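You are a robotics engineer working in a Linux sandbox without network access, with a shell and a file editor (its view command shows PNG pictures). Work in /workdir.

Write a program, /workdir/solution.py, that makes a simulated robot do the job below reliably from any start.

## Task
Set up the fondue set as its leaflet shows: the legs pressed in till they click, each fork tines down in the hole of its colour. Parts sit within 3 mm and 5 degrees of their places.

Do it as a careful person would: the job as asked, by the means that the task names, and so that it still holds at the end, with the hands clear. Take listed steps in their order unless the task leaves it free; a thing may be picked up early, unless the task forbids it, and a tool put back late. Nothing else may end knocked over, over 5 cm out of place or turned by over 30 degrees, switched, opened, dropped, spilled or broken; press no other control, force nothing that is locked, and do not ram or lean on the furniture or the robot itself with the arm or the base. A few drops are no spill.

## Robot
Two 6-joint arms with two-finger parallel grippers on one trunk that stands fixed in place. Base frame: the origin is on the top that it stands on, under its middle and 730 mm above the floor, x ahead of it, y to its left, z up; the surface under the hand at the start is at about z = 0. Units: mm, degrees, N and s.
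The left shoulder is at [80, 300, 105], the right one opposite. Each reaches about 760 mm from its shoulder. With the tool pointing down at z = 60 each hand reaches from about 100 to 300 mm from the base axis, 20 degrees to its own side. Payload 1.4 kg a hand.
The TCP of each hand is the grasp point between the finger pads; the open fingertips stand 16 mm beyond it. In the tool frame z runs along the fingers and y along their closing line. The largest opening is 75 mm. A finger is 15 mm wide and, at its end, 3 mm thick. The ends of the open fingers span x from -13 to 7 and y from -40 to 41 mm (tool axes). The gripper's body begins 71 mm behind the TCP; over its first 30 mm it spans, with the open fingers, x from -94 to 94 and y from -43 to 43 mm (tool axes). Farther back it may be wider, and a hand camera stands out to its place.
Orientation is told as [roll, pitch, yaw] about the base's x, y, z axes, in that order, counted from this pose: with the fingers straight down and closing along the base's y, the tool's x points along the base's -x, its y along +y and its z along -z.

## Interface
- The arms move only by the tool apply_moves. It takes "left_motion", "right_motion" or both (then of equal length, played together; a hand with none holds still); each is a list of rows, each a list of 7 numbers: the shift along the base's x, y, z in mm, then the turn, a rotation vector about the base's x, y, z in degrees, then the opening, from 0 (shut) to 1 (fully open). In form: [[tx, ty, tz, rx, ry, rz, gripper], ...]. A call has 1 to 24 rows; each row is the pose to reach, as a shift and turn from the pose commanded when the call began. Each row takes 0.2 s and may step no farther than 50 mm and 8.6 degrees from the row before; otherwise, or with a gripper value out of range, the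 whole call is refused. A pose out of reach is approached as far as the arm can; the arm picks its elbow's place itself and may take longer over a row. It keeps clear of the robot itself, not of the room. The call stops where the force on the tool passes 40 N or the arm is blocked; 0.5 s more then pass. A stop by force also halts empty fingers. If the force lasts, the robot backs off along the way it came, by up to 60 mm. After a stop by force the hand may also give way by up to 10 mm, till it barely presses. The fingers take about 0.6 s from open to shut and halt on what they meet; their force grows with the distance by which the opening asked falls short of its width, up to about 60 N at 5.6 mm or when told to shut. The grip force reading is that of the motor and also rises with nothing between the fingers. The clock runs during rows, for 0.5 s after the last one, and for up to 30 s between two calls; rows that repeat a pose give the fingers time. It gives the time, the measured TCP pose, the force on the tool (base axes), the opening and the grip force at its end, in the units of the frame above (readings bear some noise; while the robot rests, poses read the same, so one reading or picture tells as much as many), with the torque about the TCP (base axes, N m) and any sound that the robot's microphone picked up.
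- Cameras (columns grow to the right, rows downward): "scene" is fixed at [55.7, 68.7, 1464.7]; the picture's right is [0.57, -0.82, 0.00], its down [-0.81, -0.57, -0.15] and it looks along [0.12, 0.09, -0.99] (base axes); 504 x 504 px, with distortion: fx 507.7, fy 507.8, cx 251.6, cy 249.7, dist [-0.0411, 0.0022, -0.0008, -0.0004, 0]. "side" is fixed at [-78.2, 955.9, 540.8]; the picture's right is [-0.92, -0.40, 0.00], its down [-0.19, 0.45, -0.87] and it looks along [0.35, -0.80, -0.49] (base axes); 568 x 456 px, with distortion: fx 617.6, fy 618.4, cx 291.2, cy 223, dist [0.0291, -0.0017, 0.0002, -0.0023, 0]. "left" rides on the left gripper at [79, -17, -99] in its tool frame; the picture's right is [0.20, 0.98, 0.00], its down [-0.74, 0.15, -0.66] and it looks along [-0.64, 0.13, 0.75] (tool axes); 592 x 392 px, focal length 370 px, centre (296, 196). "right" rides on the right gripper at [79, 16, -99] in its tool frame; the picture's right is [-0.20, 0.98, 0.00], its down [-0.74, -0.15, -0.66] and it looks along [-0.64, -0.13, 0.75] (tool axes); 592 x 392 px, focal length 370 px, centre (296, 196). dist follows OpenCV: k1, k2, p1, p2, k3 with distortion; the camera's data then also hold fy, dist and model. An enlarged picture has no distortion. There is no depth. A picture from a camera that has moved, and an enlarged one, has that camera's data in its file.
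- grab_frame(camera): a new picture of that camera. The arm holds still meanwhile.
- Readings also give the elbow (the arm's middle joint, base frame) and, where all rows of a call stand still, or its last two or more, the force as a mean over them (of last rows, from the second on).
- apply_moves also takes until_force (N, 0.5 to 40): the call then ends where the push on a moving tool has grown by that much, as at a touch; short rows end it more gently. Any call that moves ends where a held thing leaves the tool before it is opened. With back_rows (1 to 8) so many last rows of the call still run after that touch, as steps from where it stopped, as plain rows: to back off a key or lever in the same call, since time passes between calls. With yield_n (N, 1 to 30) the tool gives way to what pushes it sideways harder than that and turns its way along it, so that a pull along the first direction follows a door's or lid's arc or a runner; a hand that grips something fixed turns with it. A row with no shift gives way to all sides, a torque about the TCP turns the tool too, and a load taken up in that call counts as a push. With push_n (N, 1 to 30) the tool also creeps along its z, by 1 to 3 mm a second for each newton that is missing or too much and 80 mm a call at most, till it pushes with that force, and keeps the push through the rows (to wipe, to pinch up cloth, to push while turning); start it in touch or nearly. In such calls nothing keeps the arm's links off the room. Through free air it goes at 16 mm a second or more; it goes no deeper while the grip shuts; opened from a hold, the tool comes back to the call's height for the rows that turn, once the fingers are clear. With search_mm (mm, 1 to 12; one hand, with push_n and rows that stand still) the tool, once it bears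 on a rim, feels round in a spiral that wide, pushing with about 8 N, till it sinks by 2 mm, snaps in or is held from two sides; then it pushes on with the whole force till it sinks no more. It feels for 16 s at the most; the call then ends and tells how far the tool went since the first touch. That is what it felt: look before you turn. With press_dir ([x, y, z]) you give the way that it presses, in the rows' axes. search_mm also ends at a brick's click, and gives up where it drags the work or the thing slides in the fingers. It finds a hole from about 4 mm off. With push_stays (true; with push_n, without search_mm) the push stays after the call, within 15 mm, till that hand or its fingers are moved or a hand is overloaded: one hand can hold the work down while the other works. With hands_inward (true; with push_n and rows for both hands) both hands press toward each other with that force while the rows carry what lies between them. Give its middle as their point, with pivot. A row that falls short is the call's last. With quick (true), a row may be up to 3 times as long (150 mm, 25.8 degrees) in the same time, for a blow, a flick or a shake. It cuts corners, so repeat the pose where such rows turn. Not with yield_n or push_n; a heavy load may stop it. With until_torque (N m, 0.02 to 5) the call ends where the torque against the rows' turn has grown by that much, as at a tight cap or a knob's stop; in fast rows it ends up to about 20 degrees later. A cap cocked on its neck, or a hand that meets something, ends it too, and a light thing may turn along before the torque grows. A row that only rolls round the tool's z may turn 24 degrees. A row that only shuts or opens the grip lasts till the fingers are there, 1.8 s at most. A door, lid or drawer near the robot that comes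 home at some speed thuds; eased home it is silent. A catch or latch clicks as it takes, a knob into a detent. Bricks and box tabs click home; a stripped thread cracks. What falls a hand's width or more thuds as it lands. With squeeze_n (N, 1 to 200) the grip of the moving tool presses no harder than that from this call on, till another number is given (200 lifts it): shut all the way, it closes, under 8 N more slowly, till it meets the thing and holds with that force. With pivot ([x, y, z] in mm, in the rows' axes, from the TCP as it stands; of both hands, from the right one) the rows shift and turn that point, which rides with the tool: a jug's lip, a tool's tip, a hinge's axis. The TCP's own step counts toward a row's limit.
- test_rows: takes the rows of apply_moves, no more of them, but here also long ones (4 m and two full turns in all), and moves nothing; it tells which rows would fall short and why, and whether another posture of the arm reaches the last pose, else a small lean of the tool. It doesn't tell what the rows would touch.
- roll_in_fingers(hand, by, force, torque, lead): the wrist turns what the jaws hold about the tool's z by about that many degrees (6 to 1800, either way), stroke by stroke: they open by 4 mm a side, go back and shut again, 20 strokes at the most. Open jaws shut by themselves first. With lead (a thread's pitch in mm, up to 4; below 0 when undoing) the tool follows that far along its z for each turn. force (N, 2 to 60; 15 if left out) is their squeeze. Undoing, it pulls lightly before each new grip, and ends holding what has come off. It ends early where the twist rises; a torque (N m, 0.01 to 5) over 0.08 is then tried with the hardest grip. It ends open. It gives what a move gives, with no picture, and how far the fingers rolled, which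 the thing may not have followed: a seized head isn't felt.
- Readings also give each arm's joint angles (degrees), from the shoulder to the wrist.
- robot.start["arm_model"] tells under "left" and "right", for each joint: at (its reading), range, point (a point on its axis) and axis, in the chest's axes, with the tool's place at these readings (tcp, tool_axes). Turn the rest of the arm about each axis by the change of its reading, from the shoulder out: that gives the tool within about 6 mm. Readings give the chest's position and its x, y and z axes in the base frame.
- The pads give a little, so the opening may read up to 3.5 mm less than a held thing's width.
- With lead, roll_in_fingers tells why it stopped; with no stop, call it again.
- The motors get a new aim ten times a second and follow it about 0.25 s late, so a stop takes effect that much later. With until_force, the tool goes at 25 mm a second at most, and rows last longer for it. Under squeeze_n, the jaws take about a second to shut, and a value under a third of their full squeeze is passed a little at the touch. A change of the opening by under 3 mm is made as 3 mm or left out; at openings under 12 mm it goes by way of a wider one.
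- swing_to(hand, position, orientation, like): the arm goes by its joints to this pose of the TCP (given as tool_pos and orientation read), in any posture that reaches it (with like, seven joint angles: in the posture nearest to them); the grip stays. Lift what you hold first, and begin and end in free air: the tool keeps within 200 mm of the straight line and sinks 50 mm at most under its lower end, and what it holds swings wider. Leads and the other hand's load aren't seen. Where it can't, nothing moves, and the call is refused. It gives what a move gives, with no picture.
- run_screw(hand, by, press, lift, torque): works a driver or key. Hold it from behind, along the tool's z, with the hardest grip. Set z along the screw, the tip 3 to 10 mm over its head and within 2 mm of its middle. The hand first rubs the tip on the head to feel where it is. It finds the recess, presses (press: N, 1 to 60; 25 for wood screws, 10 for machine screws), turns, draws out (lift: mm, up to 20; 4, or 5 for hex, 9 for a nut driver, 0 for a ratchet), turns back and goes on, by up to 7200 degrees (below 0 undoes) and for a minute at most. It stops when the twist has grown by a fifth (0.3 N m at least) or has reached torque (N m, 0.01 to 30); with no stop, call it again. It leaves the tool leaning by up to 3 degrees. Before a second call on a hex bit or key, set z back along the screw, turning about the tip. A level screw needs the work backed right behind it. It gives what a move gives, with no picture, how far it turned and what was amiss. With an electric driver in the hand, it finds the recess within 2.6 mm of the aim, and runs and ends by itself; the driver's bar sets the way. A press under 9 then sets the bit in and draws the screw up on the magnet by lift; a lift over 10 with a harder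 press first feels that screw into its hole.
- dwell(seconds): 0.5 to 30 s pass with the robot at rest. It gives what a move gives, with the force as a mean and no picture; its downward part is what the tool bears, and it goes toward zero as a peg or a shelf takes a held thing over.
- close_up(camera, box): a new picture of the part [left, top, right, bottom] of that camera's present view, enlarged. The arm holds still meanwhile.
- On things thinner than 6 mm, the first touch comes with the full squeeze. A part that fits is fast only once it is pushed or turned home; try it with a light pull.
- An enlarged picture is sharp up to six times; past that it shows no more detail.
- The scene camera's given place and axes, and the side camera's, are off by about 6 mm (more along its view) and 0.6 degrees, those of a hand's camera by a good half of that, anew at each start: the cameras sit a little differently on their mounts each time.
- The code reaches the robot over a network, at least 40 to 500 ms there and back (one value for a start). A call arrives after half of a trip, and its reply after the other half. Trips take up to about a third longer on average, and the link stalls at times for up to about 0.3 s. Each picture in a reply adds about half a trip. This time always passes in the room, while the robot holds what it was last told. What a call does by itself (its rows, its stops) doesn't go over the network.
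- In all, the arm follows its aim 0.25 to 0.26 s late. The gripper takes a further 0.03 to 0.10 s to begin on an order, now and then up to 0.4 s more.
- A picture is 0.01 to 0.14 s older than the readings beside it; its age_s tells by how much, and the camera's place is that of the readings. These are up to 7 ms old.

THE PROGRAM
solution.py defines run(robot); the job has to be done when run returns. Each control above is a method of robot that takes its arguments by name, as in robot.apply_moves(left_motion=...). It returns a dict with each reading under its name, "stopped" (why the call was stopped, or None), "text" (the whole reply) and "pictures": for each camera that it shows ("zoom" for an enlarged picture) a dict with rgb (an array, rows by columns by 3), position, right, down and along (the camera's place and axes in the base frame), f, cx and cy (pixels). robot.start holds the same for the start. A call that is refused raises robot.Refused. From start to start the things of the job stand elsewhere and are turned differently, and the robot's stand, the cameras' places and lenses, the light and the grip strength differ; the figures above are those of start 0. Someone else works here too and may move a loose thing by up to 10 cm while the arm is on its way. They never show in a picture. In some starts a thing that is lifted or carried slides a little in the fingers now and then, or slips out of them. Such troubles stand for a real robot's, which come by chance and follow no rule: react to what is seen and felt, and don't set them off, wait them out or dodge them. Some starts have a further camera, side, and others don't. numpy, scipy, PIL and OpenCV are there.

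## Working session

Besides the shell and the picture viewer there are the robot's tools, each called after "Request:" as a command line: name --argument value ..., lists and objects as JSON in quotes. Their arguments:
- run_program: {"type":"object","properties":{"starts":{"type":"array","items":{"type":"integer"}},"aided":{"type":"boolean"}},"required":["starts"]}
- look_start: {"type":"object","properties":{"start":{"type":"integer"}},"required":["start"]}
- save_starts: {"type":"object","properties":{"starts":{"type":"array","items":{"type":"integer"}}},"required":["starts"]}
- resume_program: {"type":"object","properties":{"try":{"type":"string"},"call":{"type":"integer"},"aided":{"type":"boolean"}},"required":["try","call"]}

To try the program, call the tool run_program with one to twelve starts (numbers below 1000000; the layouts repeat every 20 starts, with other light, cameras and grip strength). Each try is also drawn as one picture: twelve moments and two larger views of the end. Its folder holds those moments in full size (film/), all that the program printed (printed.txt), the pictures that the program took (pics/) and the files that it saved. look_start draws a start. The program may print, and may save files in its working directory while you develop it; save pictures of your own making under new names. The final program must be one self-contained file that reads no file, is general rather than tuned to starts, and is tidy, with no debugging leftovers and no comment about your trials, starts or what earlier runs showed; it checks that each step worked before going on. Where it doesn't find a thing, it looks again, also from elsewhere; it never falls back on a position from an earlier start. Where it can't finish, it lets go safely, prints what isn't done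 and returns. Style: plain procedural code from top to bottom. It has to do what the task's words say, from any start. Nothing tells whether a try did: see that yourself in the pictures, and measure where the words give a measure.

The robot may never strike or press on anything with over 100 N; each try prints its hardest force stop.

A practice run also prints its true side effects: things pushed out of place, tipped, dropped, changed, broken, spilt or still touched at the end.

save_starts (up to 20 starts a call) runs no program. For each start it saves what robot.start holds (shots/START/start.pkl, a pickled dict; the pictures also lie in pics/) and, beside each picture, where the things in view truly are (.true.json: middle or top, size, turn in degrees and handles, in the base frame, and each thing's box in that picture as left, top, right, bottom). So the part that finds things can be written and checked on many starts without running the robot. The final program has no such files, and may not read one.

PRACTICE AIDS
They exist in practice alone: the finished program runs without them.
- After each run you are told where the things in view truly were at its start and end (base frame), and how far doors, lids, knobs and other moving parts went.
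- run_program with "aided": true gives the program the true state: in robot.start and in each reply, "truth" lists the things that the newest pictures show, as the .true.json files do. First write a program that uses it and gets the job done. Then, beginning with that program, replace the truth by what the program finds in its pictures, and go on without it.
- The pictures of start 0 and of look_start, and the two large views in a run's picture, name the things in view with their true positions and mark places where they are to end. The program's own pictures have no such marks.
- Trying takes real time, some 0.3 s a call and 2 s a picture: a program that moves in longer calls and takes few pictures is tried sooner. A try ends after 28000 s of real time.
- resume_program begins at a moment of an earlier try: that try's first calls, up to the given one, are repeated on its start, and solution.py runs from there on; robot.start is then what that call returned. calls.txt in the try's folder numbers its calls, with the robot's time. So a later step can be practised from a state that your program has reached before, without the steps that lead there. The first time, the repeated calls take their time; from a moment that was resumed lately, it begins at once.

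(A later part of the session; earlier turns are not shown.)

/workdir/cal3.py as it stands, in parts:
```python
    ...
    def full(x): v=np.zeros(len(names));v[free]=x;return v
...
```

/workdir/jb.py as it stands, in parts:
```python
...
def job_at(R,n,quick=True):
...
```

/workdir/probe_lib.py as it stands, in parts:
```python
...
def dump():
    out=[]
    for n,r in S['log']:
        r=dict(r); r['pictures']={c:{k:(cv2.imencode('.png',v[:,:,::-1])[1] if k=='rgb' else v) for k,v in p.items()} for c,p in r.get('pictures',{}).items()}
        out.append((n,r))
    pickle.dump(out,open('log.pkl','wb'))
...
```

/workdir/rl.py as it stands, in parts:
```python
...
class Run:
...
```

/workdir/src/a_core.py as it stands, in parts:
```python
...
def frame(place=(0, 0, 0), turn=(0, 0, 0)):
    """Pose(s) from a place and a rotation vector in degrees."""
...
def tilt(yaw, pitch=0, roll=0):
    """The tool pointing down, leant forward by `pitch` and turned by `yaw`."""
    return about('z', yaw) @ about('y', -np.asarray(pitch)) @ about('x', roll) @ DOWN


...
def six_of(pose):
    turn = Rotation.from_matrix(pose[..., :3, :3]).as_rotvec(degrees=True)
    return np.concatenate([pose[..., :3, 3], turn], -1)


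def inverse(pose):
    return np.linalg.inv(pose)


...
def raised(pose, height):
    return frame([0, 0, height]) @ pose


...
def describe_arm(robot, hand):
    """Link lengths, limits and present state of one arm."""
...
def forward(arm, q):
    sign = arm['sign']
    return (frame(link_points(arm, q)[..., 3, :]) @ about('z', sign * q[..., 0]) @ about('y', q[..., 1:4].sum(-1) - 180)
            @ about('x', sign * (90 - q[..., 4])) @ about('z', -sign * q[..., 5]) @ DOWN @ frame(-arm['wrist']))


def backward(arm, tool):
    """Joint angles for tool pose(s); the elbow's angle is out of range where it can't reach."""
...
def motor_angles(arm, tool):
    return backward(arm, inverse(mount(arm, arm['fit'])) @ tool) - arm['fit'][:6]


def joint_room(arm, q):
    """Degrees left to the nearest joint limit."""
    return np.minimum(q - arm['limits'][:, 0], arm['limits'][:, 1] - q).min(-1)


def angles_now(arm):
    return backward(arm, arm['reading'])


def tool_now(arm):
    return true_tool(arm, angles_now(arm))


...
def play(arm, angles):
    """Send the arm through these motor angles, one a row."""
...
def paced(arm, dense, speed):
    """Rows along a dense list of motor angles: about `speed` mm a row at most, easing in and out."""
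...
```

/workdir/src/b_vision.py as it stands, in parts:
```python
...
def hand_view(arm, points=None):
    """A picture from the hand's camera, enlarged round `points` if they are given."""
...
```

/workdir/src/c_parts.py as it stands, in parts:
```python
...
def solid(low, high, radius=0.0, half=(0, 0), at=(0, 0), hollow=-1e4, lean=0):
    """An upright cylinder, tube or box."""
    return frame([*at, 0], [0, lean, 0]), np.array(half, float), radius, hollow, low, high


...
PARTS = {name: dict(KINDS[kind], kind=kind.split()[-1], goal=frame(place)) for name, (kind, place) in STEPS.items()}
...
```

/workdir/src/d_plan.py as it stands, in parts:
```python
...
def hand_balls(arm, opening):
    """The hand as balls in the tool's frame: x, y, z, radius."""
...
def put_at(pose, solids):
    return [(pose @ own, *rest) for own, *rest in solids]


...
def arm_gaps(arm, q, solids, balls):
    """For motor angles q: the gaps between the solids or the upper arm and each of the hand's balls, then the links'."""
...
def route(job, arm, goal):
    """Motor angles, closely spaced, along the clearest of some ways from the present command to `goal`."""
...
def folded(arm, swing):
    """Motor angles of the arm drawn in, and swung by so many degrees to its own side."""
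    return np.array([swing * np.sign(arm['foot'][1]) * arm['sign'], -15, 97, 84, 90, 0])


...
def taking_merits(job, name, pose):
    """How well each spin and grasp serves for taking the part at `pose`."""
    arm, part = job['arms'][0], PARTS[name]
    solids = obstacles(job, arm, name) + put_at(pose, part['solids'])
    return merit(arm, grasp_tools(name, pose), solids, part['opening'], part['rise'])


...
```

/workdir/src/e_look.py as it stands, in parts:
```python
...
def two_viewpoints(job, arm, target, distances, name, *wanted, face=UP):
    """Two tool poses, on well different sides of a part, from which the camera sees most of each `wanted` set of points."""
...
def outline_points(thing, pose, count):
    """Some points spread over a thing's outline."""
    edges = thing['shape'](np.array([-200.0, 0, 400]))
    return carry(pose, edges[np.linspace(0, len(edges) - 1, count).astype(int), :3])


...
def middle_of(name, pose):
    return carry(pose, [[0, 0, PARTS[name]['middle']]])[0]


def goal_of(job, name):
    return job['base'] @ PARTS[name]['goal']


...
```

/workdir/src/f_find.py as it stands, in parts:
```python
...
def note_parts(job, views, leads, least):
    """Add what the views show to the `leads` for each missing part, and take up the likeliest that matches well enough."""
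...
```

View /workdir/v/a.png

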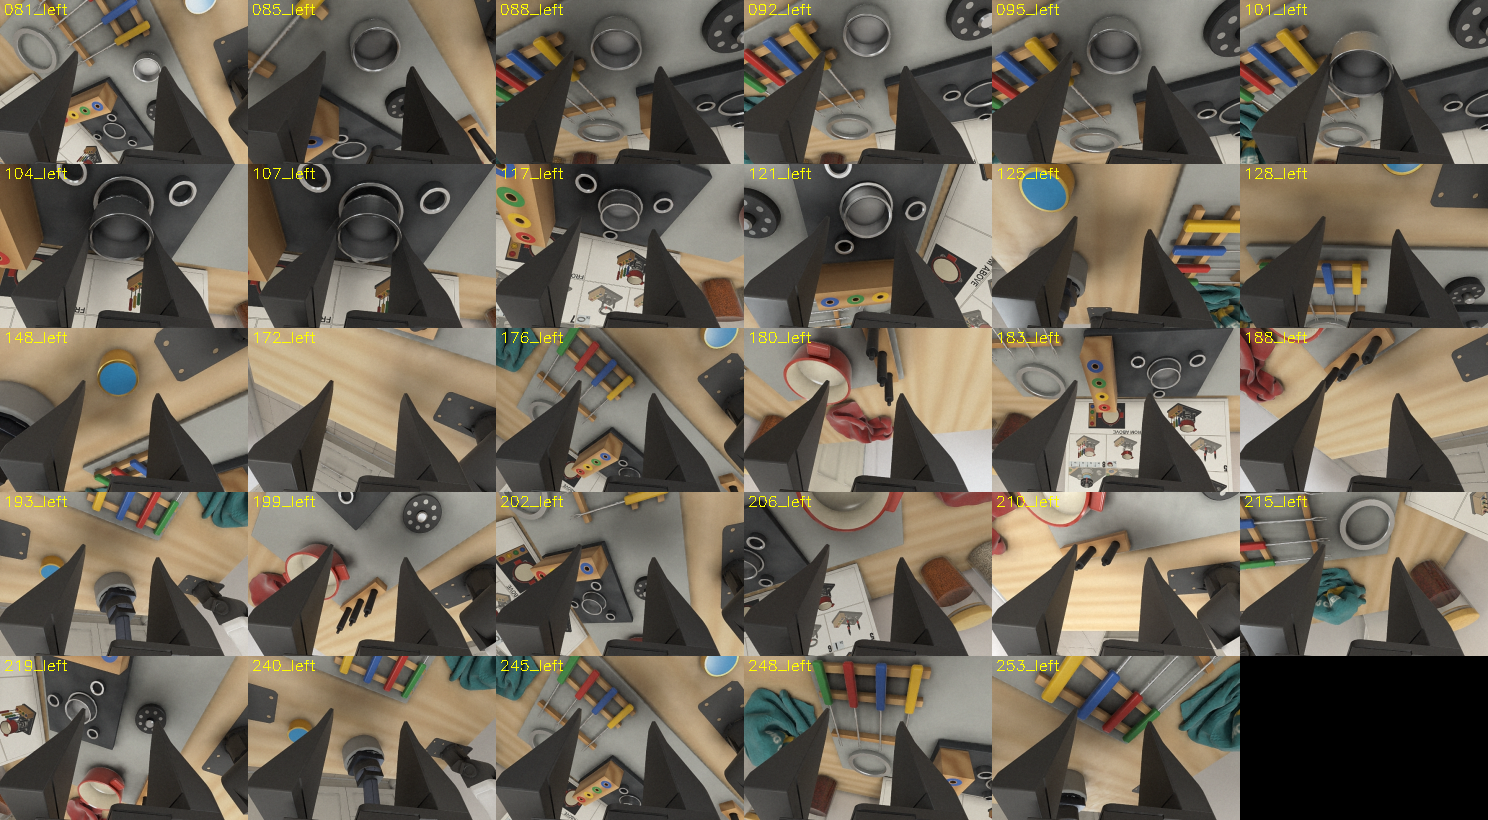

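```bash
cd /workdir && cat jb.py rl.py mk.sh fin.sh stop_hook.txt src/z_dev.py; sed -n 118,150p runs/034_start144/calls.txt | tr '\n' ';'; ls runs | grep -E "start(104|124|84|64|44|24|4)$"
```

```text
# rebuild the job of a recorded run as it was at call n
from rl import *
import rl,re
from t11 import arms_at,tile_groups,Fake
def job_at(R,n,quick=True):
    notes=open(R.d+'/notes.txt').read().split('\n')
    six=np.array(re.findall(r'\[([^\]]*)\]',[l for l in notes if 'base at' in l][-1])[-1].split(),float);base=nudge(six)
    f,arms=arms_at(R,n+1)
    for a in arms:
        m=[d for i,k,d in R.marks if k=='arm' and d['hand']==a['hand']][-1];a['fit']=m['fit'];a['command']=a['reading'];a['opening']=width_now(a)
    arms.sort(key=lambda a:length(a['foot']-base[:3,3]))
    job=dict(robot=f,arms=arms,base=base,board=base,things={},stands=[],last={},upset=set(),mistakes={},clicked=set(),shunned=[])
    first={}
    for i,k,d in R.marks:
        if k=='inspect':
            first.setdefault(d[0],d[2])
            if i<=n and d[3] is not None: job['things'][d[0]]=d[3]
    if len(first)<12:
        from t11 import survey_job
        j=survey_job(R);note_parts(j,j['views'],{n:[] for n in PARTS},0.5)
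        for k,v in j['things'].items(): first.setdefault(k,v)
    for k,v in first.items(): job['things'].setdefault(k,v)
    job['stands']=[solid(0,32,28,at=p[:2,3]) for k,p in first.items() if 'leg' in k]
    done=[k for k in PARTS if any(int(m)<=n for m in re.findall('ok %s (\\d+)'%k,open(R.d+'/printed.txt').read()))]
    for k in done:
        if 'leg' in k: job['things'][k]=goal_of(job,k)
    return job
def view_at(R,job,n):
    hand=R.log[n][1]['kw']['camera'];arm=[a for a in job['arms'] if a['hand']==hand][0]
    arm['reply']=[r for k,r in R.log[:n] if 'left_tool_pos' in r][-1]
    class F:
        start=job['robot'].start
        def grab_frame(s,camera): return {'pictures':{camera:R.pic(n)}}
    arm['robot']=F();DEV['n']=n
    return hand_view(arm)
import pickle,cv2,glob,numpy as np,sys
from mont import mont
for _f in sorted(glob.glob('src/[a-x]_*.py')): exec(compile(open(_f).read(),_f,'exec'))
np.set_printoptions(precision=2,suppress=True,linewidth=200)
DEV={'n':0}
def mark(*a):pass
def note(*a):pass
def rundir(r):
    if isinstance(r,str) and r.startswith('runs'): return r
    r=str(r).split('_');return sorted(glob.glob('runs/%03d_start%s'%(int(r[0]),r[1] if len(r)>1 else '*')))[0]
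class Run:
    def __init__(s,r):
        s.d=rundir(r);s.log=pickle.load(open(s.d+'/log.pkl','rb'));s.marks=pickle.load(open(s.d+'/marks.pkl','rb'))
    def pic(s,n,cam=None):
        P=s.log[n][1]['pictures'];p=dict(P[cam] if cam else list(P.values())[0]);p['rgb']=cv2.imdecode(p['rgb'],1)[:,:,::-1].copy();return p
    def im(s,n): return s.pic(n)['rgb'][:,:,::-1].copy()
    def ids(s): return [(i,r['kw'].get('camera')) for i,(n,r) in enumerate(s.log) if i and r['pictures']]
def dots(im,uv,col=(0,255,255),s=1,r=1.0):
    for u in np.reshape(uv,(-1,2)):
        if np.all(np.abs(u)<5000): cv2.circle(im,(int(round(((u[0]+.5)*s-.5)*16)),int(round(((u[1]+.5)*s-.5)*16))),int(16*r),col,-1,cv2.LINE_AA,4)
#!/bin/bash
cd /workdir; cat src/[a-x]_*.py "$@" src/z_dev.py > solution.py && python3 -m py_compile solution.py && wc -l solution.py
python3 chk.py
#!/bin/bash
cd /workdir; cat src/[a-x]_*.py | grep -v '# dbg$' > solution.py && python3 -m py_compile solution.py && wc -l solution.py && python3 chk.py
python3 - <<'P'
import ast
t=ast.parse(open('solution.py').read())
for f in t.body:
    if isinstance(f,ast.FunctionDef):
        st={n.id for n in ast.walk(f) if isinstance(n,ast.Name) and isinstance(n.ctx,ast.Store)}|{a.arg for a in f.args.args}
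        ld={n.id for n in ast.walk(f) if isinstance(n,ast.Name) and isinstance(n.ctx,ast.Load)}
        if st-ld-{'_','_eye'}: print('unused in',f.name,st-ld-{'_','_eye'})
print('longest line',max(len(l) for l in open('solution.py')), sum(len(l)>131 for l in open('solution.py')))
P

_set_in = set_in
def set_in(job, name):
    if name == STOP: raise Failed('dev stop')
    _set_in(job, name)


# ---- development harness
import pickle as _pickle, traceback as _tb
np.set_printoptions(precision=2, suppress=True, linewidth=200)
DEV = {'log': [], 'notes': [], 'marks': [], 'n': 0}
def note(*a):
    s = ' '.join(('%.2f' % x) if isinstance(x, (float, np.floating)) else str(x) for x in a)
    DEV['notes'].append('[%d] %s' % (DEV['n'], s))
    if DEV.get('echo'): print(DEV['notes'][-1])
def extra(reply):
    return ' | '.join(l for l in reply['text'].split('\n') if not l.startswith(('left_', 'right_', 'chest', 'clock', 'left joints', 'right joints', 'truth')))[:400]
def mark(name, data):
    DEV['marks'].append((DEV['n'], name, data))
class Spy:
    def __init__(s, robot):
        s.robot, s.start, s.Refused = robot, robot.start, robot.Refused
        s.keep('start', {}, robot.start)
    def keep(s, name, kw, r):
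        r = dict(r)
        r['pictures'] = {c: {k: (cv2.imencode('.png', v[:, :, ::-1])[1] if k == 'rgb' else v) for k, v in p.items()} for c, p in r.get('pictures', {}).items()}
        r['kw'] = kw
        DEV['log'].append((name, r))
    def __getattr__(s, name):
        def call(**kw):
            r = getattr(s.robot, name)(**kw)
            DEV['n'] += 1
            s.keep(name, kw, r)
            if 'truth' in r: DEV['truth'] = r['truth']
            return r
        return call
_run = run
def run(robot):
    try:
        _run(Spy(robot))
    except Exception:
        t = _tb.format_exc(); print(t[-900:]); note(t)
    if not DEV.get('replay'):
        _pickle.dump(DEV['log'], open('log.pkl', 'wb'))
        _pickle.dump(DEV['marks'], open('marks.pkl', 'wb'))
        open('notes.txt', 'w').write('\n'.join(DEV['notes']) + '\n')
def side(job, place, size=45):
    robot = job['robot']
    if 'side' in robot.start['pictures']:
        take_picture(robot, 'side', zoom_box(robot, 'side', read_camera(robot.start['pictures']['side']), grid([-size, size], [-size, size], [-size, size]) + place))
118 258.3 s close_up;119 265.6 s apply_moves;120 270.4 s apply_moves;121 274.1 s apply_moves;122 275.4 s dwell;123 275.6 s grab_frame;124 281.0 s apply_moves;125 283.4 s apply_moves;126 288.9 s apply_moves;127 293.6 s apply_moves;128 298.4 s apply_moves;129 298.7 s close_up;130 299.0 s close_up;131 299.4 s close_up;132 299.8 s close_up;133 300.1 s close_up;134 300.5 s close_up;135 300.9 s close_up;136 301.2 s close_up;137 301.6 s close_up;138 301.9 s close_up;139 309.1 s apply_moves;140 313.9 s apply_moves;141 319.5 s apply_moves;142 322.5 s apply_moves;143 323.7 s dwell;144 323.9 s grab_frame;145 331.6 s apply_moves;146 333.6 s apply_moves;147 334.8 s dwell;148 335.0 s grab_frame;149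 341.7 s apply_moves;150 342.9 s dwell;015_start44
016_start44
017_start44
020_start84
021_start104
022_start104
024_start104
025_start104
026_start104
030_start124
```

```bash
cd /workdir && cat > t41.py <<'P'
from jb import *
R=Run('26_104')
ns=open(R.d+'/printed.txt').read();print(ns[:200])
job=job_at(R,110)
arm=job['arms'][0];print(arm['foot'],arm['limits'],six_of(job['base']))
for a in job['arms']:
    a['command']=a['reading']=forward(a,folded(a,0));a['holds']=None;a['opening']=75.
for p in ([31,153,0],[50,150,0],[20,180,0],[0,150,0],[92,120,0],[60,120,0]):
    job['things']['tin']=frame(p)
    name='tin';pose=frame(p)
    try:
        tools=two_viewpoints(job,arm,middle_of(name,pose),(170,210,270),name,outline_points(PARTS[name],pose,15))
        print(p,motor_angles(arm,tools).round(),tools[:,:3,3].round())
        for t in tools:
            try: route(job,arm,motor_angles(arm,t));print(' route ok');arm['command']=arm['reading']=forward(arm,motor_angles(arm,t))
            except Failed as e: print(' ',e)
    except Failed as e: print(p,e)
    arm['command']=arm['reading']=forward(arm,folded(arm,0))
    m=taking_merits(job,name,pose);print(' take',m.max(0).round(1))
P
python t41.py
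```

```text
{'ring': 13, 'red fork': 15, 'tin': 4}
ok cup 81 210.0; tin: the tin slipped out of the fingers
ok tin 150 370.3; ok lid 180 414.8; ok leg 1 207 458.1; ok leg 2 235 498.8; ok leg 3 264 542.7; ring: th
[ 59.9 300.1   0. ] [[-148.    173.  ]
 [ -88.    118.  ]
 [  19.76  175.  ]
 [ -88.     88.  ]
 [   2.    178.  ]
 [-118.    118.  ]] [386.32 309.83   0.     0.     0.    -0.15]
viewpoints left 72 -10.452750108708143 [1. 1.]
[31, 153, 0] [[ 79. -31. 139.  70.  87.  37.]
 [108. -31. 139.  70.  92. -39.]] [[ 34. 159.  70.]
 [ 31. 158.  71.]]
route 309.4690011154945 ends [68.   27.29] tried 0
 route ok
route 334.0137608156084 ends [27.29 28.13] tried 15
 route ok
 take [ 0.9  0.9  0.9  0.9  0.9  0.8  1.   0.9  0.9  0.9  0.9  1.   0.9  0.7  0.6  0.5 -1.  -1.  -1.  -1.  -1.  -1.  -1. ]
viewpoints left 91 -10.577067803088115 [1. 1.]
[50, 150, 0] [[ 71. -39. 143.  67.  84.  22.]
 [ 74. -16. 131.  80.  94.  85.]] [[ 53. 163.  69.]
 [ 51. 142.  70.]]
route 309.04329052555016 ends [68.   24.77] tried 0
 route ok
route 103.27685205893465 ends [24.77 27.71] tried 1
 route ok
 take [ 1.   0.9  0.9  0.9  0.9  0.9  1.   1.   1.   1.   0.9  1.   1.   0.8  0.6  0.6 -1.  -1.  -1.  -1.  -1.  -1.  -1. ]
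viewpoints left 21 -10.106913107410623 [1. 1.]
[20, 180, 0] [[ 78. -12. 132.  79.  69. -49.]
 [ 91. -26. 136.  75.  91.  27.]] [[ 40. 171.  66.]
 [ 22. 179.  71.]]
route 301.41898633562386 ends [68.   28.97] tried 0
 route ok
route 280.60881628934897 ends [28.97 29.33] tried 24
 route ok
 take [ 0.9  0.9  0.4  0.1 -1.  -1.   0.9  0.9  1.   0.9  0.9  0.9  0.9 -1.   0.6 -1.  -1.  -1.  -1.  -1.  -1.  -1.  -1. ]
viewpoints left 100 -10.437038696357682 [1. 1.]
[0, 150, 0] [[ 91. -38. 142.  66.  85.  24.]
 [ 94. -15. 130.  80.  94.  86.]] [[  7. 162.  69.]
 [ -1. 142.  70.]]
route 338.312497186918 ends [68.   28.66] tried 0
 route ok
route 57.38651705685888 ends [28.66 27.71] tried 0
 route ok
 take [ 1.   0.9  0.9  0.9  0.9  0.9  1.   0.9  0.9  0.9  0.9  1.   1.   0.8  0.6  0.7 -1.  -1.  -1.  -1.  -1.  -1.  -1. ]
viewpoints left 212 -10.6946973771705 [1. 1.]
[92, 120, 0] [[ 61.   8. 114.  81.  70. -51.]
 [ 66. -28. 138.  60.  87.  16.]] [[115. 114.  65.]
 [ 91. 133.  69.]]
route 381.0042735533609 ends [68.   25.01] tried 2
 route ok
route 117.94904135993642 ends [25.01 27.37] tried 1
 route ok
 take [ 1.   1.   1.   0.9  0.9  0.9  1.   1.   1.   1.   0.9  1.   1.   0.9  0.6  0.8 -1.  -1.  -1.  -1.  -1.  -1.  -1. ]
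viewpoints left 182 -10.55700755430828 [1. 1.]
[60, 120, 0] [[ 71. -31. 140.  62.  85.  26.]
 [102. -38. 143.  64.  94. -64.]] [[ 62. 133.  69.]
 [ 58. 133.  69.]]
route 298.33354326561806 ends [68.   28.66] tried 0
 route ok
route 281.86808204103085 ends [28.66 26.86] tried 13
 route ok
 take [ 1.   1.   1.   0.9  0.9  0.9  1.   1.   0.9  0.9  0.9  1.   1.   0.9  0.6  0.7 -1.  -1.  -1.  -1.  -1.  -1.  -1. ]
```

```bash
cd /workdir && ./mk.sh && (cat stop_hook.txt; echo "STOP = 'lid'") >> solution.py && python3 -m py_compile solution.py
```

```text
1792 solution.py
unused: []
```

Request:
run_program --starts '[144,150]' --aided true

```text
start 144: the program ran to its end; ended at 302 s after 140 calls; force stops 0; side effects: none; picture: runs/035_start144/film.png
truly, at the start (base frame, mm): burner cup middle [213.0, 187.0, 24.0], turned 11.0 degrees; fuel tin middle [92.0, 120.0, 15.0], turned -127.0 degrees; burner lid middle [244.0, 304.0, 25.0], turned 79.0 degrees; pot ring middle [425.0, 45.0, 16.0], turned -90.0 degrees; fondue pot middle [306.0, 531.0, 41.0], turned 58.0 degrees; fondue fork middle [261.0, 31.0, 27.0], turned -90.0 degrees; fondue fork middle [261.0, 115.0, 27.0], turned -90.0 degrees; fondue fork middle [261.0, -11.0, 27.0], turned -90.0 degrees; fondue fork middle [261.0, 73.0, 27.0], turned -90.0 degrees; stand leg middle [185.0, 580.0, 60.0], turned -90.0 degrees; stand leg middle [185.0, 530.0, 60.0], turned -90.0 degrees; stand leg middle [185.0, 480.0, 60.0], turned -90.0 degrees; fondue base middle [384.0, 290.0, 45.0], turned -90.0 degrees; grey work board middle [320.0, 290.0, 16.0], turned -90.0 degrees; teal t-shirt middle [338.0, -161.0, 32.0], its own corners (two of the hem, then the upper outer ends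) [[259.0, -165.0, 1.0], [331.0, -157.0, 1.0], [387.0, -259.0, 1.0], [283.0, -84.0, 1.0]], the middle of its top edge [422.0, -183.0, 5.0], 20% lying open; fondue set leaflet middle [595.0, 290.0, 133.0], turned -90.0 degrees
truly, at the end (base frame, mm): burner cup middle [379.0, 315.0, 42.0], turned 47.0 degrees; fuel tin middle [380.0, 315.0, 47.0], turned -53.0 degrees; burner lid middle [244.0, 304.0, 25.0], turned 79.0 degrees; pot ring middle [425.0, 45.0, 16.0], turned -90.0 degrees; fondue pot middle [306.0, 531.0, 41.0], turned 58.0 degrees; fondue fork middle [261.0, 31.0, 27.0], turned -90.0 degrees; fondue fork middle [261.0, 115.0, 27.0], turned -90.0 degrees; fondue fork middle [261.0, -11.0, 27.0], turned -90.0 degrees; fondue fork middle [261.0, 73.0, 27.0], turned -90.0 degrees; stand leg middle [185.0, 580.0, 60.0], turned -90.0 degrees; stand leg middle [185.0, 530.0, 60.0], turned -90.0 degrees; stand leg middle [185.0, 480.0, 60.0], turned -90.0 degrees; grey work board middle [320.0, 290.0, 16.0], turned -90.0 degrees; fondue base middle [384.0, 290.0, 45.0], turned -90.0 degrees; teal t-shirt middle [338.0, -161.0, 32.0], its own corners (two of the hem, then the upper outer ends) [[259.0, -165.0, 1.0], [331.0, -157.0, 1.0], [387.0, -259.0, 1.0], [283.0, -84.0, 1.0]], the middle of its top edge [422.0, -183.0, 5.0], 20% lying open; fondue set leaflet middle [595.0, 290.0, 133.0], turned -90.0 degrees
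ok cup 101 232.9; ok tin 139 295.2; Stopped: dev stop. Not done: lid, leg 1, leg 2, leg 3, ring, pot, red fork, yellow fork, green fork, blue fork.

start 150: the program ran to its end; ended at 318 s after 148 calls; force stops 0; side effects: none; picture: runs/035_start150/film.png
truly, at the start (base frame, mm): burner cup middle [125.0, 181.0, 14.0], turned 30.0 degrees; fuel tin middle [233.0, 321.0, 25.0], turned -175.0 degrees; burner lid middle [216.0, 187.0, 25.0], turned -23.0 degrees; pot ring middle [425.0, 45.0, 16.0], turned -90.0 degrees; fondue pot middle [395.0, 545.0, 41.0], turned 167.0 degrees; fondue fork middle [261.0, 31.0, 27.0], turned -90.0 degrees; fondue fork middle [261.0, 115.0, 27.0], turned -90.0 degrees; fondue fork middle [261.0, -11.0, 27.0], turned -90.0 degrees; fondue fork middle [261.0, 73.0, 27.0], turned -90.0 degrees; stand leg middle [185.0, 580.0, 60.0], turned -90.0 degrees; stand leg middle [185.0, 530.0, 60.0], turned -90.0 degrees; stand leg middle [185.0, 480.0, 60.0], turned -90.0 degrees; fondue base middle [384.0, 290.0, 45.0], turned -90.0 degrees; grey work board middle [320.0, 290.0, 16.0], turned -90.0 degrees; teal t-shirt middle [338.0, -161.0, 32.0], its own corners (two of the hem, then the upper outer ends) [[259.0, -165.0, 1.0], [331.0, -157.0, 1.0], [387.0, -259.0, 1.0], [283.0, -84.0, 1.0]], the middle of its top edge [422.0, -183.0, 5.0], 20% lying open; fondue set leaflet middle [598.0, 275.0, 133.0], turned -90.0 degrees
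truly, at the end (base frame, mm): burner cup middle [381.0, 315.0, 42.0], turned 70.0 degrees; fuel tin middle [381.0, 316.0, 47.0], turned 167.0 degrees; burner lid middle [216.0, 187.0, 25.0], turned -23.0 degrees; pot ring middle [425.0, 45.0, 16.0], turned -90.0 degrees; fondue pot middle [395.0, 545.0, 41.0], turned 167.0 degrees; fondue fork middle [261.0, 31.0, 27.0], turned -90.0 degrees; fondue fork middle [261.0, 115.0, 27.0], turned -90.0 degrees; fondue fork middle [261.0, -11.0, 27.0], turned -90.0 degrees; fondue fork middle [261.0, 73.0, 27.0], turned -90.0 degrees; stand leg middle [185.0, 580.0, 60.0], turned -90.0 degrees; stand leg middle [185.0, 530.0, 60.0], turned -90.0 degrees; stand leg middle [185.0, 480.0, 60.0], turned -90.0 degrees; grey work board middle [320.0, 290.0, 16.0], turned -90.0 degrees; fondue base middle [384.0, 290.0, 45.0], turned -90.0 degrees; teal t-shirt middle [338.0, -161.0, 32.0], its own corners (two of the hem, then the upper outer ends) [[259.0, -165.0, 1.0], [331.0, -157.0, 1.0], [387.0, -259.0, 1.0], [283.0, -84.0, 1.0]], the middle of its top edge [422.0, -183.0, 5.0], 20% lying open; fondue set leaflet middle [598.0, 275.0, 133.0], turned -90.0 degrees
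ok cup 109 254.2; ok tin 147 313.6; Stopped: dev stop. Not done: lid, leg 1, leg 2, leg 3, ring, pot, red fork, yellow fork, green fork, blue fork.
```

```bash
cd /workdir && awk '{printf "%s %s %s; ", $1,$2,$4} ' runs/034_start144/calls.txt | tr ';' '\n' | awk '/grab/{n++} n>=23 && n<=27' | tr '\n' ';' ; cat runs/034_start144/pics/148_left.json; cat t40.py
```

```text
 99 229.1 grab_frame; 100 233.9 apply_moves; 101 235.2 dwell; 102 235.4 grab_frame; 103 240.1 apply_moves; 104 241.3 dwell; 105 241.6 grab_frame; 106 244.9 apply_moves; 107 250.0 apply_moves; 108 254.8 apply_moves; 109 255.0 close_up; 110 255.4 close_up; 111 255.8 close_up; 112 256.1 close_up; 113 256.5 close_up; 114 256.8 close_up; 115 257.2 close_up; 116 257.6 close_up; 117 257.9 close_up; 118 258.3 close_up; 119 265.6 apply_moves; 120 270.4 apply_moves; 121 274.1 apply_moves; 122 275.4 dwell; 123 275.6 grab_frame; 124 281.0 apply_moves; 125 283.4 apply_moves; 126 288.9 apply_moves; 127 293.6 apply_moves; 128 298.4 apply_moves; 129 298.7 close_up; 130 299.0 close_up; 131 299.4 close_up; 132 299.8 close_up; 133 300.1 close_up; 134 300.5 close_up; 135 300.9 close_up; 136 301.2 close_up; 137 301.6 close_up; 138 301.9 close_up; 139 309.1 apply_moves; 140 313.9 apply_moves; 141 319.5 apply_moves; 142 322.5 apply_moves; 143 323.7 dwell; 144 323.9 grab_frame; 145 331.6 apply_moves; 146 333.6 apply_moves; 147 334.8 dwell;{"position": [-9.8, 215.2, 180.0], "right": [0.6114, 0.7872, 0.0815], "down": [0.5942, -0.5247, 0.6096], "along": [0.5226, -0.3243, -0.7885], "f": 369.6, "cx": 296.0, "cy": 196.0, "age_s": 0.043}from jb import *
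import json,io,contextlib,jb,t11,rl
R=Run('31_135')
with contextlib.redirect_stdout(io.StringIO()): job=job_at(R,130)
arm=job['arms'][0];job['things']['cup']=goal_of(job,'cup')
def load(n):
    p=json.load(open('runs/030_start135/pics/%03d_left.json'%n));p['rgb']=cv2.imread('runs/030_start135/pics/%03d_left.png'%n)[:,:,::-1].copy();return p
def V(n):
    class F:
        start=job['robot'].start
        def dwell(s,seconds):pass
        def grab_frame(s,camera): return {'pictures':{camera:load(n)}}
    arm['robot']=F();arm['reply']=dict(arm['reply'],left_width=55);return hand_view(arm)
for name,pairs in (('cup',[(138,142)]),('tin',[(177,180),(194,198),(213,216),(231,235),(250,253)])):
  for p in pairs:
    job['things'].pop(name,None)
    vs=[anchored(job,V(n),2) for n in p];g=goal_of(job,name)
    pose=part_in(job,[v for v in vs if v],name,g,[12,12,10,18,18,0]);job['things'][name]=pose
    print(name,p,[v is not None for v in vs],np.array(misfit(job,name)),carry(pose,[[0,0,20]])[0]-carry(g,[[0,0,20]])[0])
```

```bash
cd /workdir && cat > t42.py <<'P'
from jb import *
import json,io,contextlib,jb,t11,rl
R=Run('35_144')
with contextlib.redirect_stdout(io.StringIO()): job=job_at(R,105)
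arm=job['arms'][0];job['things']['cup']=goal_of(job,'cup');job['things'].pop('tin',None);job['last']['tin']=np.array([92,120,20.])
h=job['arms'][1];h['command']=h['reading']=forward(h,folded(h,0))
def load(n,c='left'):
    p=json.load(open('runs/034_start144/pics/%03d_%s.json'%(n,c)));p['rgb']=cv2.imread('runs/034_start144/pics/%03d_%s.png'%(n,c))[:,:,::-1].copy();return p
def V(n):
    class F:
        start=job['robot'].start
        def dwell(s,seconds):pass
        def grab_frame(s,camera): return {'pictures':{camera:load(n)}}
    arm['robot']=F();arm['reply']=dict(arm['reply'],left_width=62);arm['opening']=62.;v=hand_view(arm);arm['command']=arm['reading'];return v
v=V(148);print(angles_now(arm),tool_now(arm)[:3,3])
leads={n:[] for n in PARTS}
note_parts(job,[dict(v,target=np.array([50,150,20.]),reach=260)],leads,0.5)
name='tin';pose=job['things']['tin'];print(six_of(pose))
try:
    tools=two_viewpoints(job,arm,middle_of(name,pose),(170,210,270),name,outline_points(PARTS[name],pose,15))
    print(motor_angles(arm,tools).round(),tools[:,:3,3].round())
    for t in tools:
        try: route(job,arm,motor_angles(arm,t));print(' route ok');arm['command']=arm['reading']=forward(arm,motor_angles(arm,t))
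        except Failed as e: print(' ',e)
except Failed as e: print(e)
P
python t42.py
```

```text
[ 82.61 -19.08 132.62  72.1   90.96  33.31] [ 12.58 165.8   70.95]
leads tin 0.5 0.82[ 12. 162.  20.]0 0.36[147. 105.  30.]0 0.07[ 94. 256.  20.]0
[ 12.17 161.56   0.     0.     0.     7.16]
viewpoints left 70 -10.965278770822685 [1. 1.]
[[ 84. -18. 132.  71.  91.  34.]
 [102. -30. 138.  69.  90. -39.]] [[  8. 161.  70.]
 [ 14. 172.  69.]]
route 13.019870787817744 ends [25.7  24.89] tried 0
 route ok
route 315.7550213502006 ends [24.89 25.59] tried 16
 route ok
```

```bash
cd /workdir && cat > solution.py <<'P'
def run(robot):
    print(robot.start['text'][:1200]); print(robot.start['stopped'])
P
```

```text
(no output)
```

Request:
resume_program --try "034_start144" --call 124

```text
start 144: the program ran to its end; ended at 281 s after 0 calls; force stops 0; side effects: none; picture: runs/036_start144/film.png
truly, at the start (base frame, mm): burner cup middle [213.0, 187.0, 24.0], turned 11.0 degrees; fuel tin middle [92.0, 120.0, 15.0], turned -127.0 degrees; burner lid middle [244.0, 304.0, 25.0], turned 79.0 degrees; pot ring middle [425.0, 45.0, 16.0], turned -90.0 degrees; fondue pot middle [306.0, 531.0, 41.0], turned 58.0 degrees; fondue fork middle [261.0, 31.0, 27.0], turned -90.0 degrees; fondue fork middle [261.0, 115.0, 27.0], turned -90.0 degrees; fondue fork middle [261.0, -11.0, 27.0], turned -90.0 degrees; fondue fork middle [261.0, 73.0, 27.0], turned -90.0 degrees; stand leg middle [185.0, 580.0, 60.0], turned -90.0 degrees; stand leg middle [185.0, 530.0, 60.0], turned -90.0 degrees; stand leg middle [185.0, 480.0, 60.0], turned -90.0 degrees; fondue base middle [384.0, 290.0, 45.0], turned -90.0 degrees; grey work board middle [320.0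, 290.0, 16.0], turned -90.0 degrees; teal t-shirt middle [338.0, -161.0, 32.0], its own corners (two of the hem, then the upper outer ends) [[259.0, -165.0, 1.0], [331.0, -157.0, 1.0], [387.0, -259.0, 1.0], [283.0, -84.0, 1.0]], the middle of its top edge [422.0, -183.0, 5.0], 20% lying open; fondue set leaflet middle [595.0, 290.0, 133.0], turned -90.0 degrees
truly, at the end (base frame, mm): burner cup middle [379.0, 315.0, 42.0], turned 46.0 degrees; fuel tin middle [31.0, 153.0, 15.0], turned -125.0 degrees; burner lid middle [244.0, 304.0, 25.0], turned 79.0 degrees; pot ring middle [425.0, 45.0, 16.0], turned -90.0 degrees; fondue pot middle [306.0, 531.0, 41.0], turned 58.0 degrees; fondue fork middle [261.0, 31.0, 27.0], turned -90.0 degrees; fondue fork middle [261.0, 115.0, 27.0], turned -90.0 degrees; fondue fork middle [261.0, -11.0, 27.0], turned -90.0 degrees; fondue fork middle [261.0, 73.0, 27.0], turned -90.0 degrees; stand leg middle [185.0, 580.0, 60.0], turned -90.0 degrees; stand leg middle [185.0, 530.0, 60.0], turned -90.0 degrees; stand leg middle [185.0, 480.0, 60.0], turned -90.0 degrees; teal t-shirt middle [338.0, -161.0, 32.0], its own corners (two of the hem, then the upper outer ends) [[259.0, -165.0, 1.0], [331.0, -157.0, 1.0], [387.0, -259.0, 1.0], [283.0, -84.0, 1.0]], the middle of its top edge [422.0, -183.0, 5.0], 20% lying open; grey work board middle [320.0, 290.0, 16.0], turned -90.0 degrees; lid middle [615.0, -280.0, 167.0], turned -90.0 degrees; fondue base middle [384.0, 290.0, 45.0], turned -90.0 degrees
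clock: 281.0
left_tool_pos: [66.3, 183.3, 77.1]
left_orientation: [2.0, -2.6, -138.5]
left_contact_force: [-1.5, 0.5, 0.2]
left_moment: [0.01, -0.06, 0.03]
left_width: 62.4
left_grasp_force: 0.1
left_joint angles: [100.3, -31.4, 0.0, 137.8, 70.4, 90.0, -38.2]
left_elbow: [81.1, 416.1, 329.8]
left hand out of reach, approached as far as the arm can: row 22 (row 22: the arm would meet the robot's body; short by 6.0 mm and 1.0 degrees)
right_tool_pos: [260.3, -299.7, 211.0]
right_orientation: [0.0, -13.8, 0.0]
right_contact_force: [0.0, -0.6, -0.1]
right_moment: [-0.01, -0.02, 0.0]
right_width: 74.9
right_grasp_force: 0.0
right_joint angles: [0.1, -14.9, 0.0, 96.6, 84.5, 90.1, 0.1]
right_elbow: [12.0, -299.9, 360.1]
left joints allow a turn about the tool's z of: [0.0, -10.0]
chest position: [-0.0, -0.1, 104.8]
chest axes: [[1.0, 0.0, 0.0], [0.0, 1.0, 0.0], [0.0, 0.0, 1.0]]
None
```

```bash
cd /workdir && (cat src/[a-d]_*.py | grep -v '# dbg$'; cat <<'P'
import pickle
def run(robot):
    arm = describe_arm(robot, 'left')
    way = [np.linspace(a, b, 25) for a, b in ((angles_now(arm), folded(arm, 0)), (folded(arm, 0), folded(arm, -45)))]
    play(arm, paced(arm, np.vstack(way), 45))
    rng = np.random.default_rng(0); out = []
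    q0 = backward(arm, arm['command'])
    while len(out) < 700:
        p = [rng.uniform(-40, 200), rng.uniform(60, 260), rng.uniform(15, 150)]
        tool = frame(p) @ tilt(rng.uniform(-180, 180), rng.uniform(-20, 40), rng.uniform(-20, 20))
        q = backward(arm, tool)
        if joint_room(arm, q) < 4: continue
        solids = [solid(0, 75, 48), solid(0, 900, 28)] + put_at(frame(arm['foot']), [solid(0, 135, 42), solid(0, 6, half=(36, 100))])
        gap = arm_gaps(arm, q[None], solids, hand_balls(arm, 60)).min()
        if not 0 < gap < 50: continue
        high = raised(tool, 100)
        poses = np.array([*forward(arm, np.linspace(q0, backward(arm, high), 6)[1:]), raised(tool, 50), tool])
        rows = np.c_[poses[:, :3, 3] - arm['command'][:3, 3], six_of(poses @ inverse(arm['command']))[:, 3:], np.full(len(poses), 0.8)]
        try: r = robot.test_rows(left_motion=rows.tolist())['text']
        except robot.Refused as e: r = 'REFUSED ' + str(e)
        out.append((q, tool, gap, r))
    pickle.dump(out, open('probe.pkl', 'wb'))
    for o in out[:6]: print(o[2].round(), o[3][:300])
P
) > solution.py && python3 -m py_compile solution.py
```

```text
(no output)
```

Request:
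run_program --starts '[144]' --aided true

```text
start 144: the program ran to its end; ended at 169 s after 701 calls; force stops 0; side effects: none; picture: runs/037_start144/film.png
truly, at the start (base frame, mm): burner cup middle [213.0, 187.0, 24.0], turned 11.0 degrees; fuel tin middle [92.0, 120.0, 15.0], turned -127.0 degrees; burner lid middle [244.0, 304.0, 25.0], turned 79.0 degrees; pot ring middle [425.0, 45.0, 16.0], turned -90.0 degrees; fondue pot middle [306.0, 531.0, 41.0], turned 58.0 degrees; fondue fork middle [261.0, 31.0, 27.0], turned -90.0 degrees; fondue fork middle [261.0, 115.0, 27.0], turned -90.0 degrees; fondue fork middle [261.0, -11.0, 27.0], turned -90.0 degrees; fondue fork middle [261.0, 73.0, 27.0], turned -90.0 degrees; stand leg middle [185.0, 580.0, 60.0], turned -90.0 degrees; stand leg middle [185.0, 530.0, 60.0], turned -90.0 degrees; stand leg middle [185.0, 480.0, 60.0], turned -90.0 degrees; fondue base middle [384.0, 290.0, 45.0], turned -90.0 degrees; grey work board middle [320.0, 290.0, 16.0], turned -90.0 degrees; teal t-shirt middle [338.0, -161.0, 32.0], its own corners (two of the hem, then the upper outer ends) [[259.0, -165.0, 1.0], [331.0, -157.0, 1.0], [387.0, -259.0, 1.0], [283.0, -84.0, 1.0]], the middle of its top edge [422.0, -183.0, 5.0], 20% lying open; fondue set leaflet middle [595.0, 290.0, 133.0], turned -90.0 degrees
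truly, at the end (base frame, mm): burner cup middle [213.0, 187.0, 24.0], turned 11.0 degrees; fuel tin middle [92.0, 120.0, 15.0], turned -127.0 degrees; burner lid middle [244.0, 304.0, 25.0], turned 79.0 degrees; pot ring middle [425.0, 45.0, 16.0], turned -90.0 degrees; fondue pot middle [306.0, 531.0, 41.0], turned 58.0 degrees; fondue fork middle [261.0, 31.0, 27.0], turned -90.0 degrees; fondue fork middle [261.0, 115.0, 27.0], turned -90.0 degrees; fondue fork middle [261.0, -11.0, 27.0], turned -90.0 degrees; fondue fork middle [261.0, 73.0, 27.0], turned -90.0 degrees; stand leg middle [185.0, 580.0, 60.0], turned -90.0 degrees; stand leg middle [185.0, 530.0, 60.0], turned -90.0 degrees; stand leg middle [185.0, 480.0, 60.0], turned -90.0 degrees; teal t-shirt middle [338.0, -161.0, 32.0], its own corners (two of the hem, then the upper outer ends) [[259.0, -165.0, 1.0], [331.0, -157.0, 1.0], [387.0, -259.0, 1.0], [283.0, -84.0, 1.0]], the middle of its top edge [422.0, -183.0, 5.0], 20% lying open; lid middle [615.0, -280.0, 167.0], turned -90.0 degrees; glass storage jar middle [615.0, -280.0, 82.0], turned -90.0 degrees; lid middle [615.0, -130.0, 167.0], turned -90.0 degrees
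47.0 every row is in reach
16.0 every row is in reach
17.0 left hand would fall short: row 3, 4, 5 (row 3: joint 4 at its end (1 is at the shoulder); short by 17.0 mm and 9.0 degrees; another posture of the arm reaches the last pose)
41.0 left hand would fall short: row 2, 3, 4, 5, 6 (row 2: joint 4 at its end (1 is at the shoulder); short by 33.0 mm and 16.0 degrees; another posture of the arm reaches the last pose)
50.0 left hand would fall short: row 2, 3, 4, 5, 6 (row 2: joint 4 at its end (1 is at the shoulder); short by 30.0 mm and 10.0 degrees; another posture of the arm reaches the last pose)
38.0 every row is in reach
```

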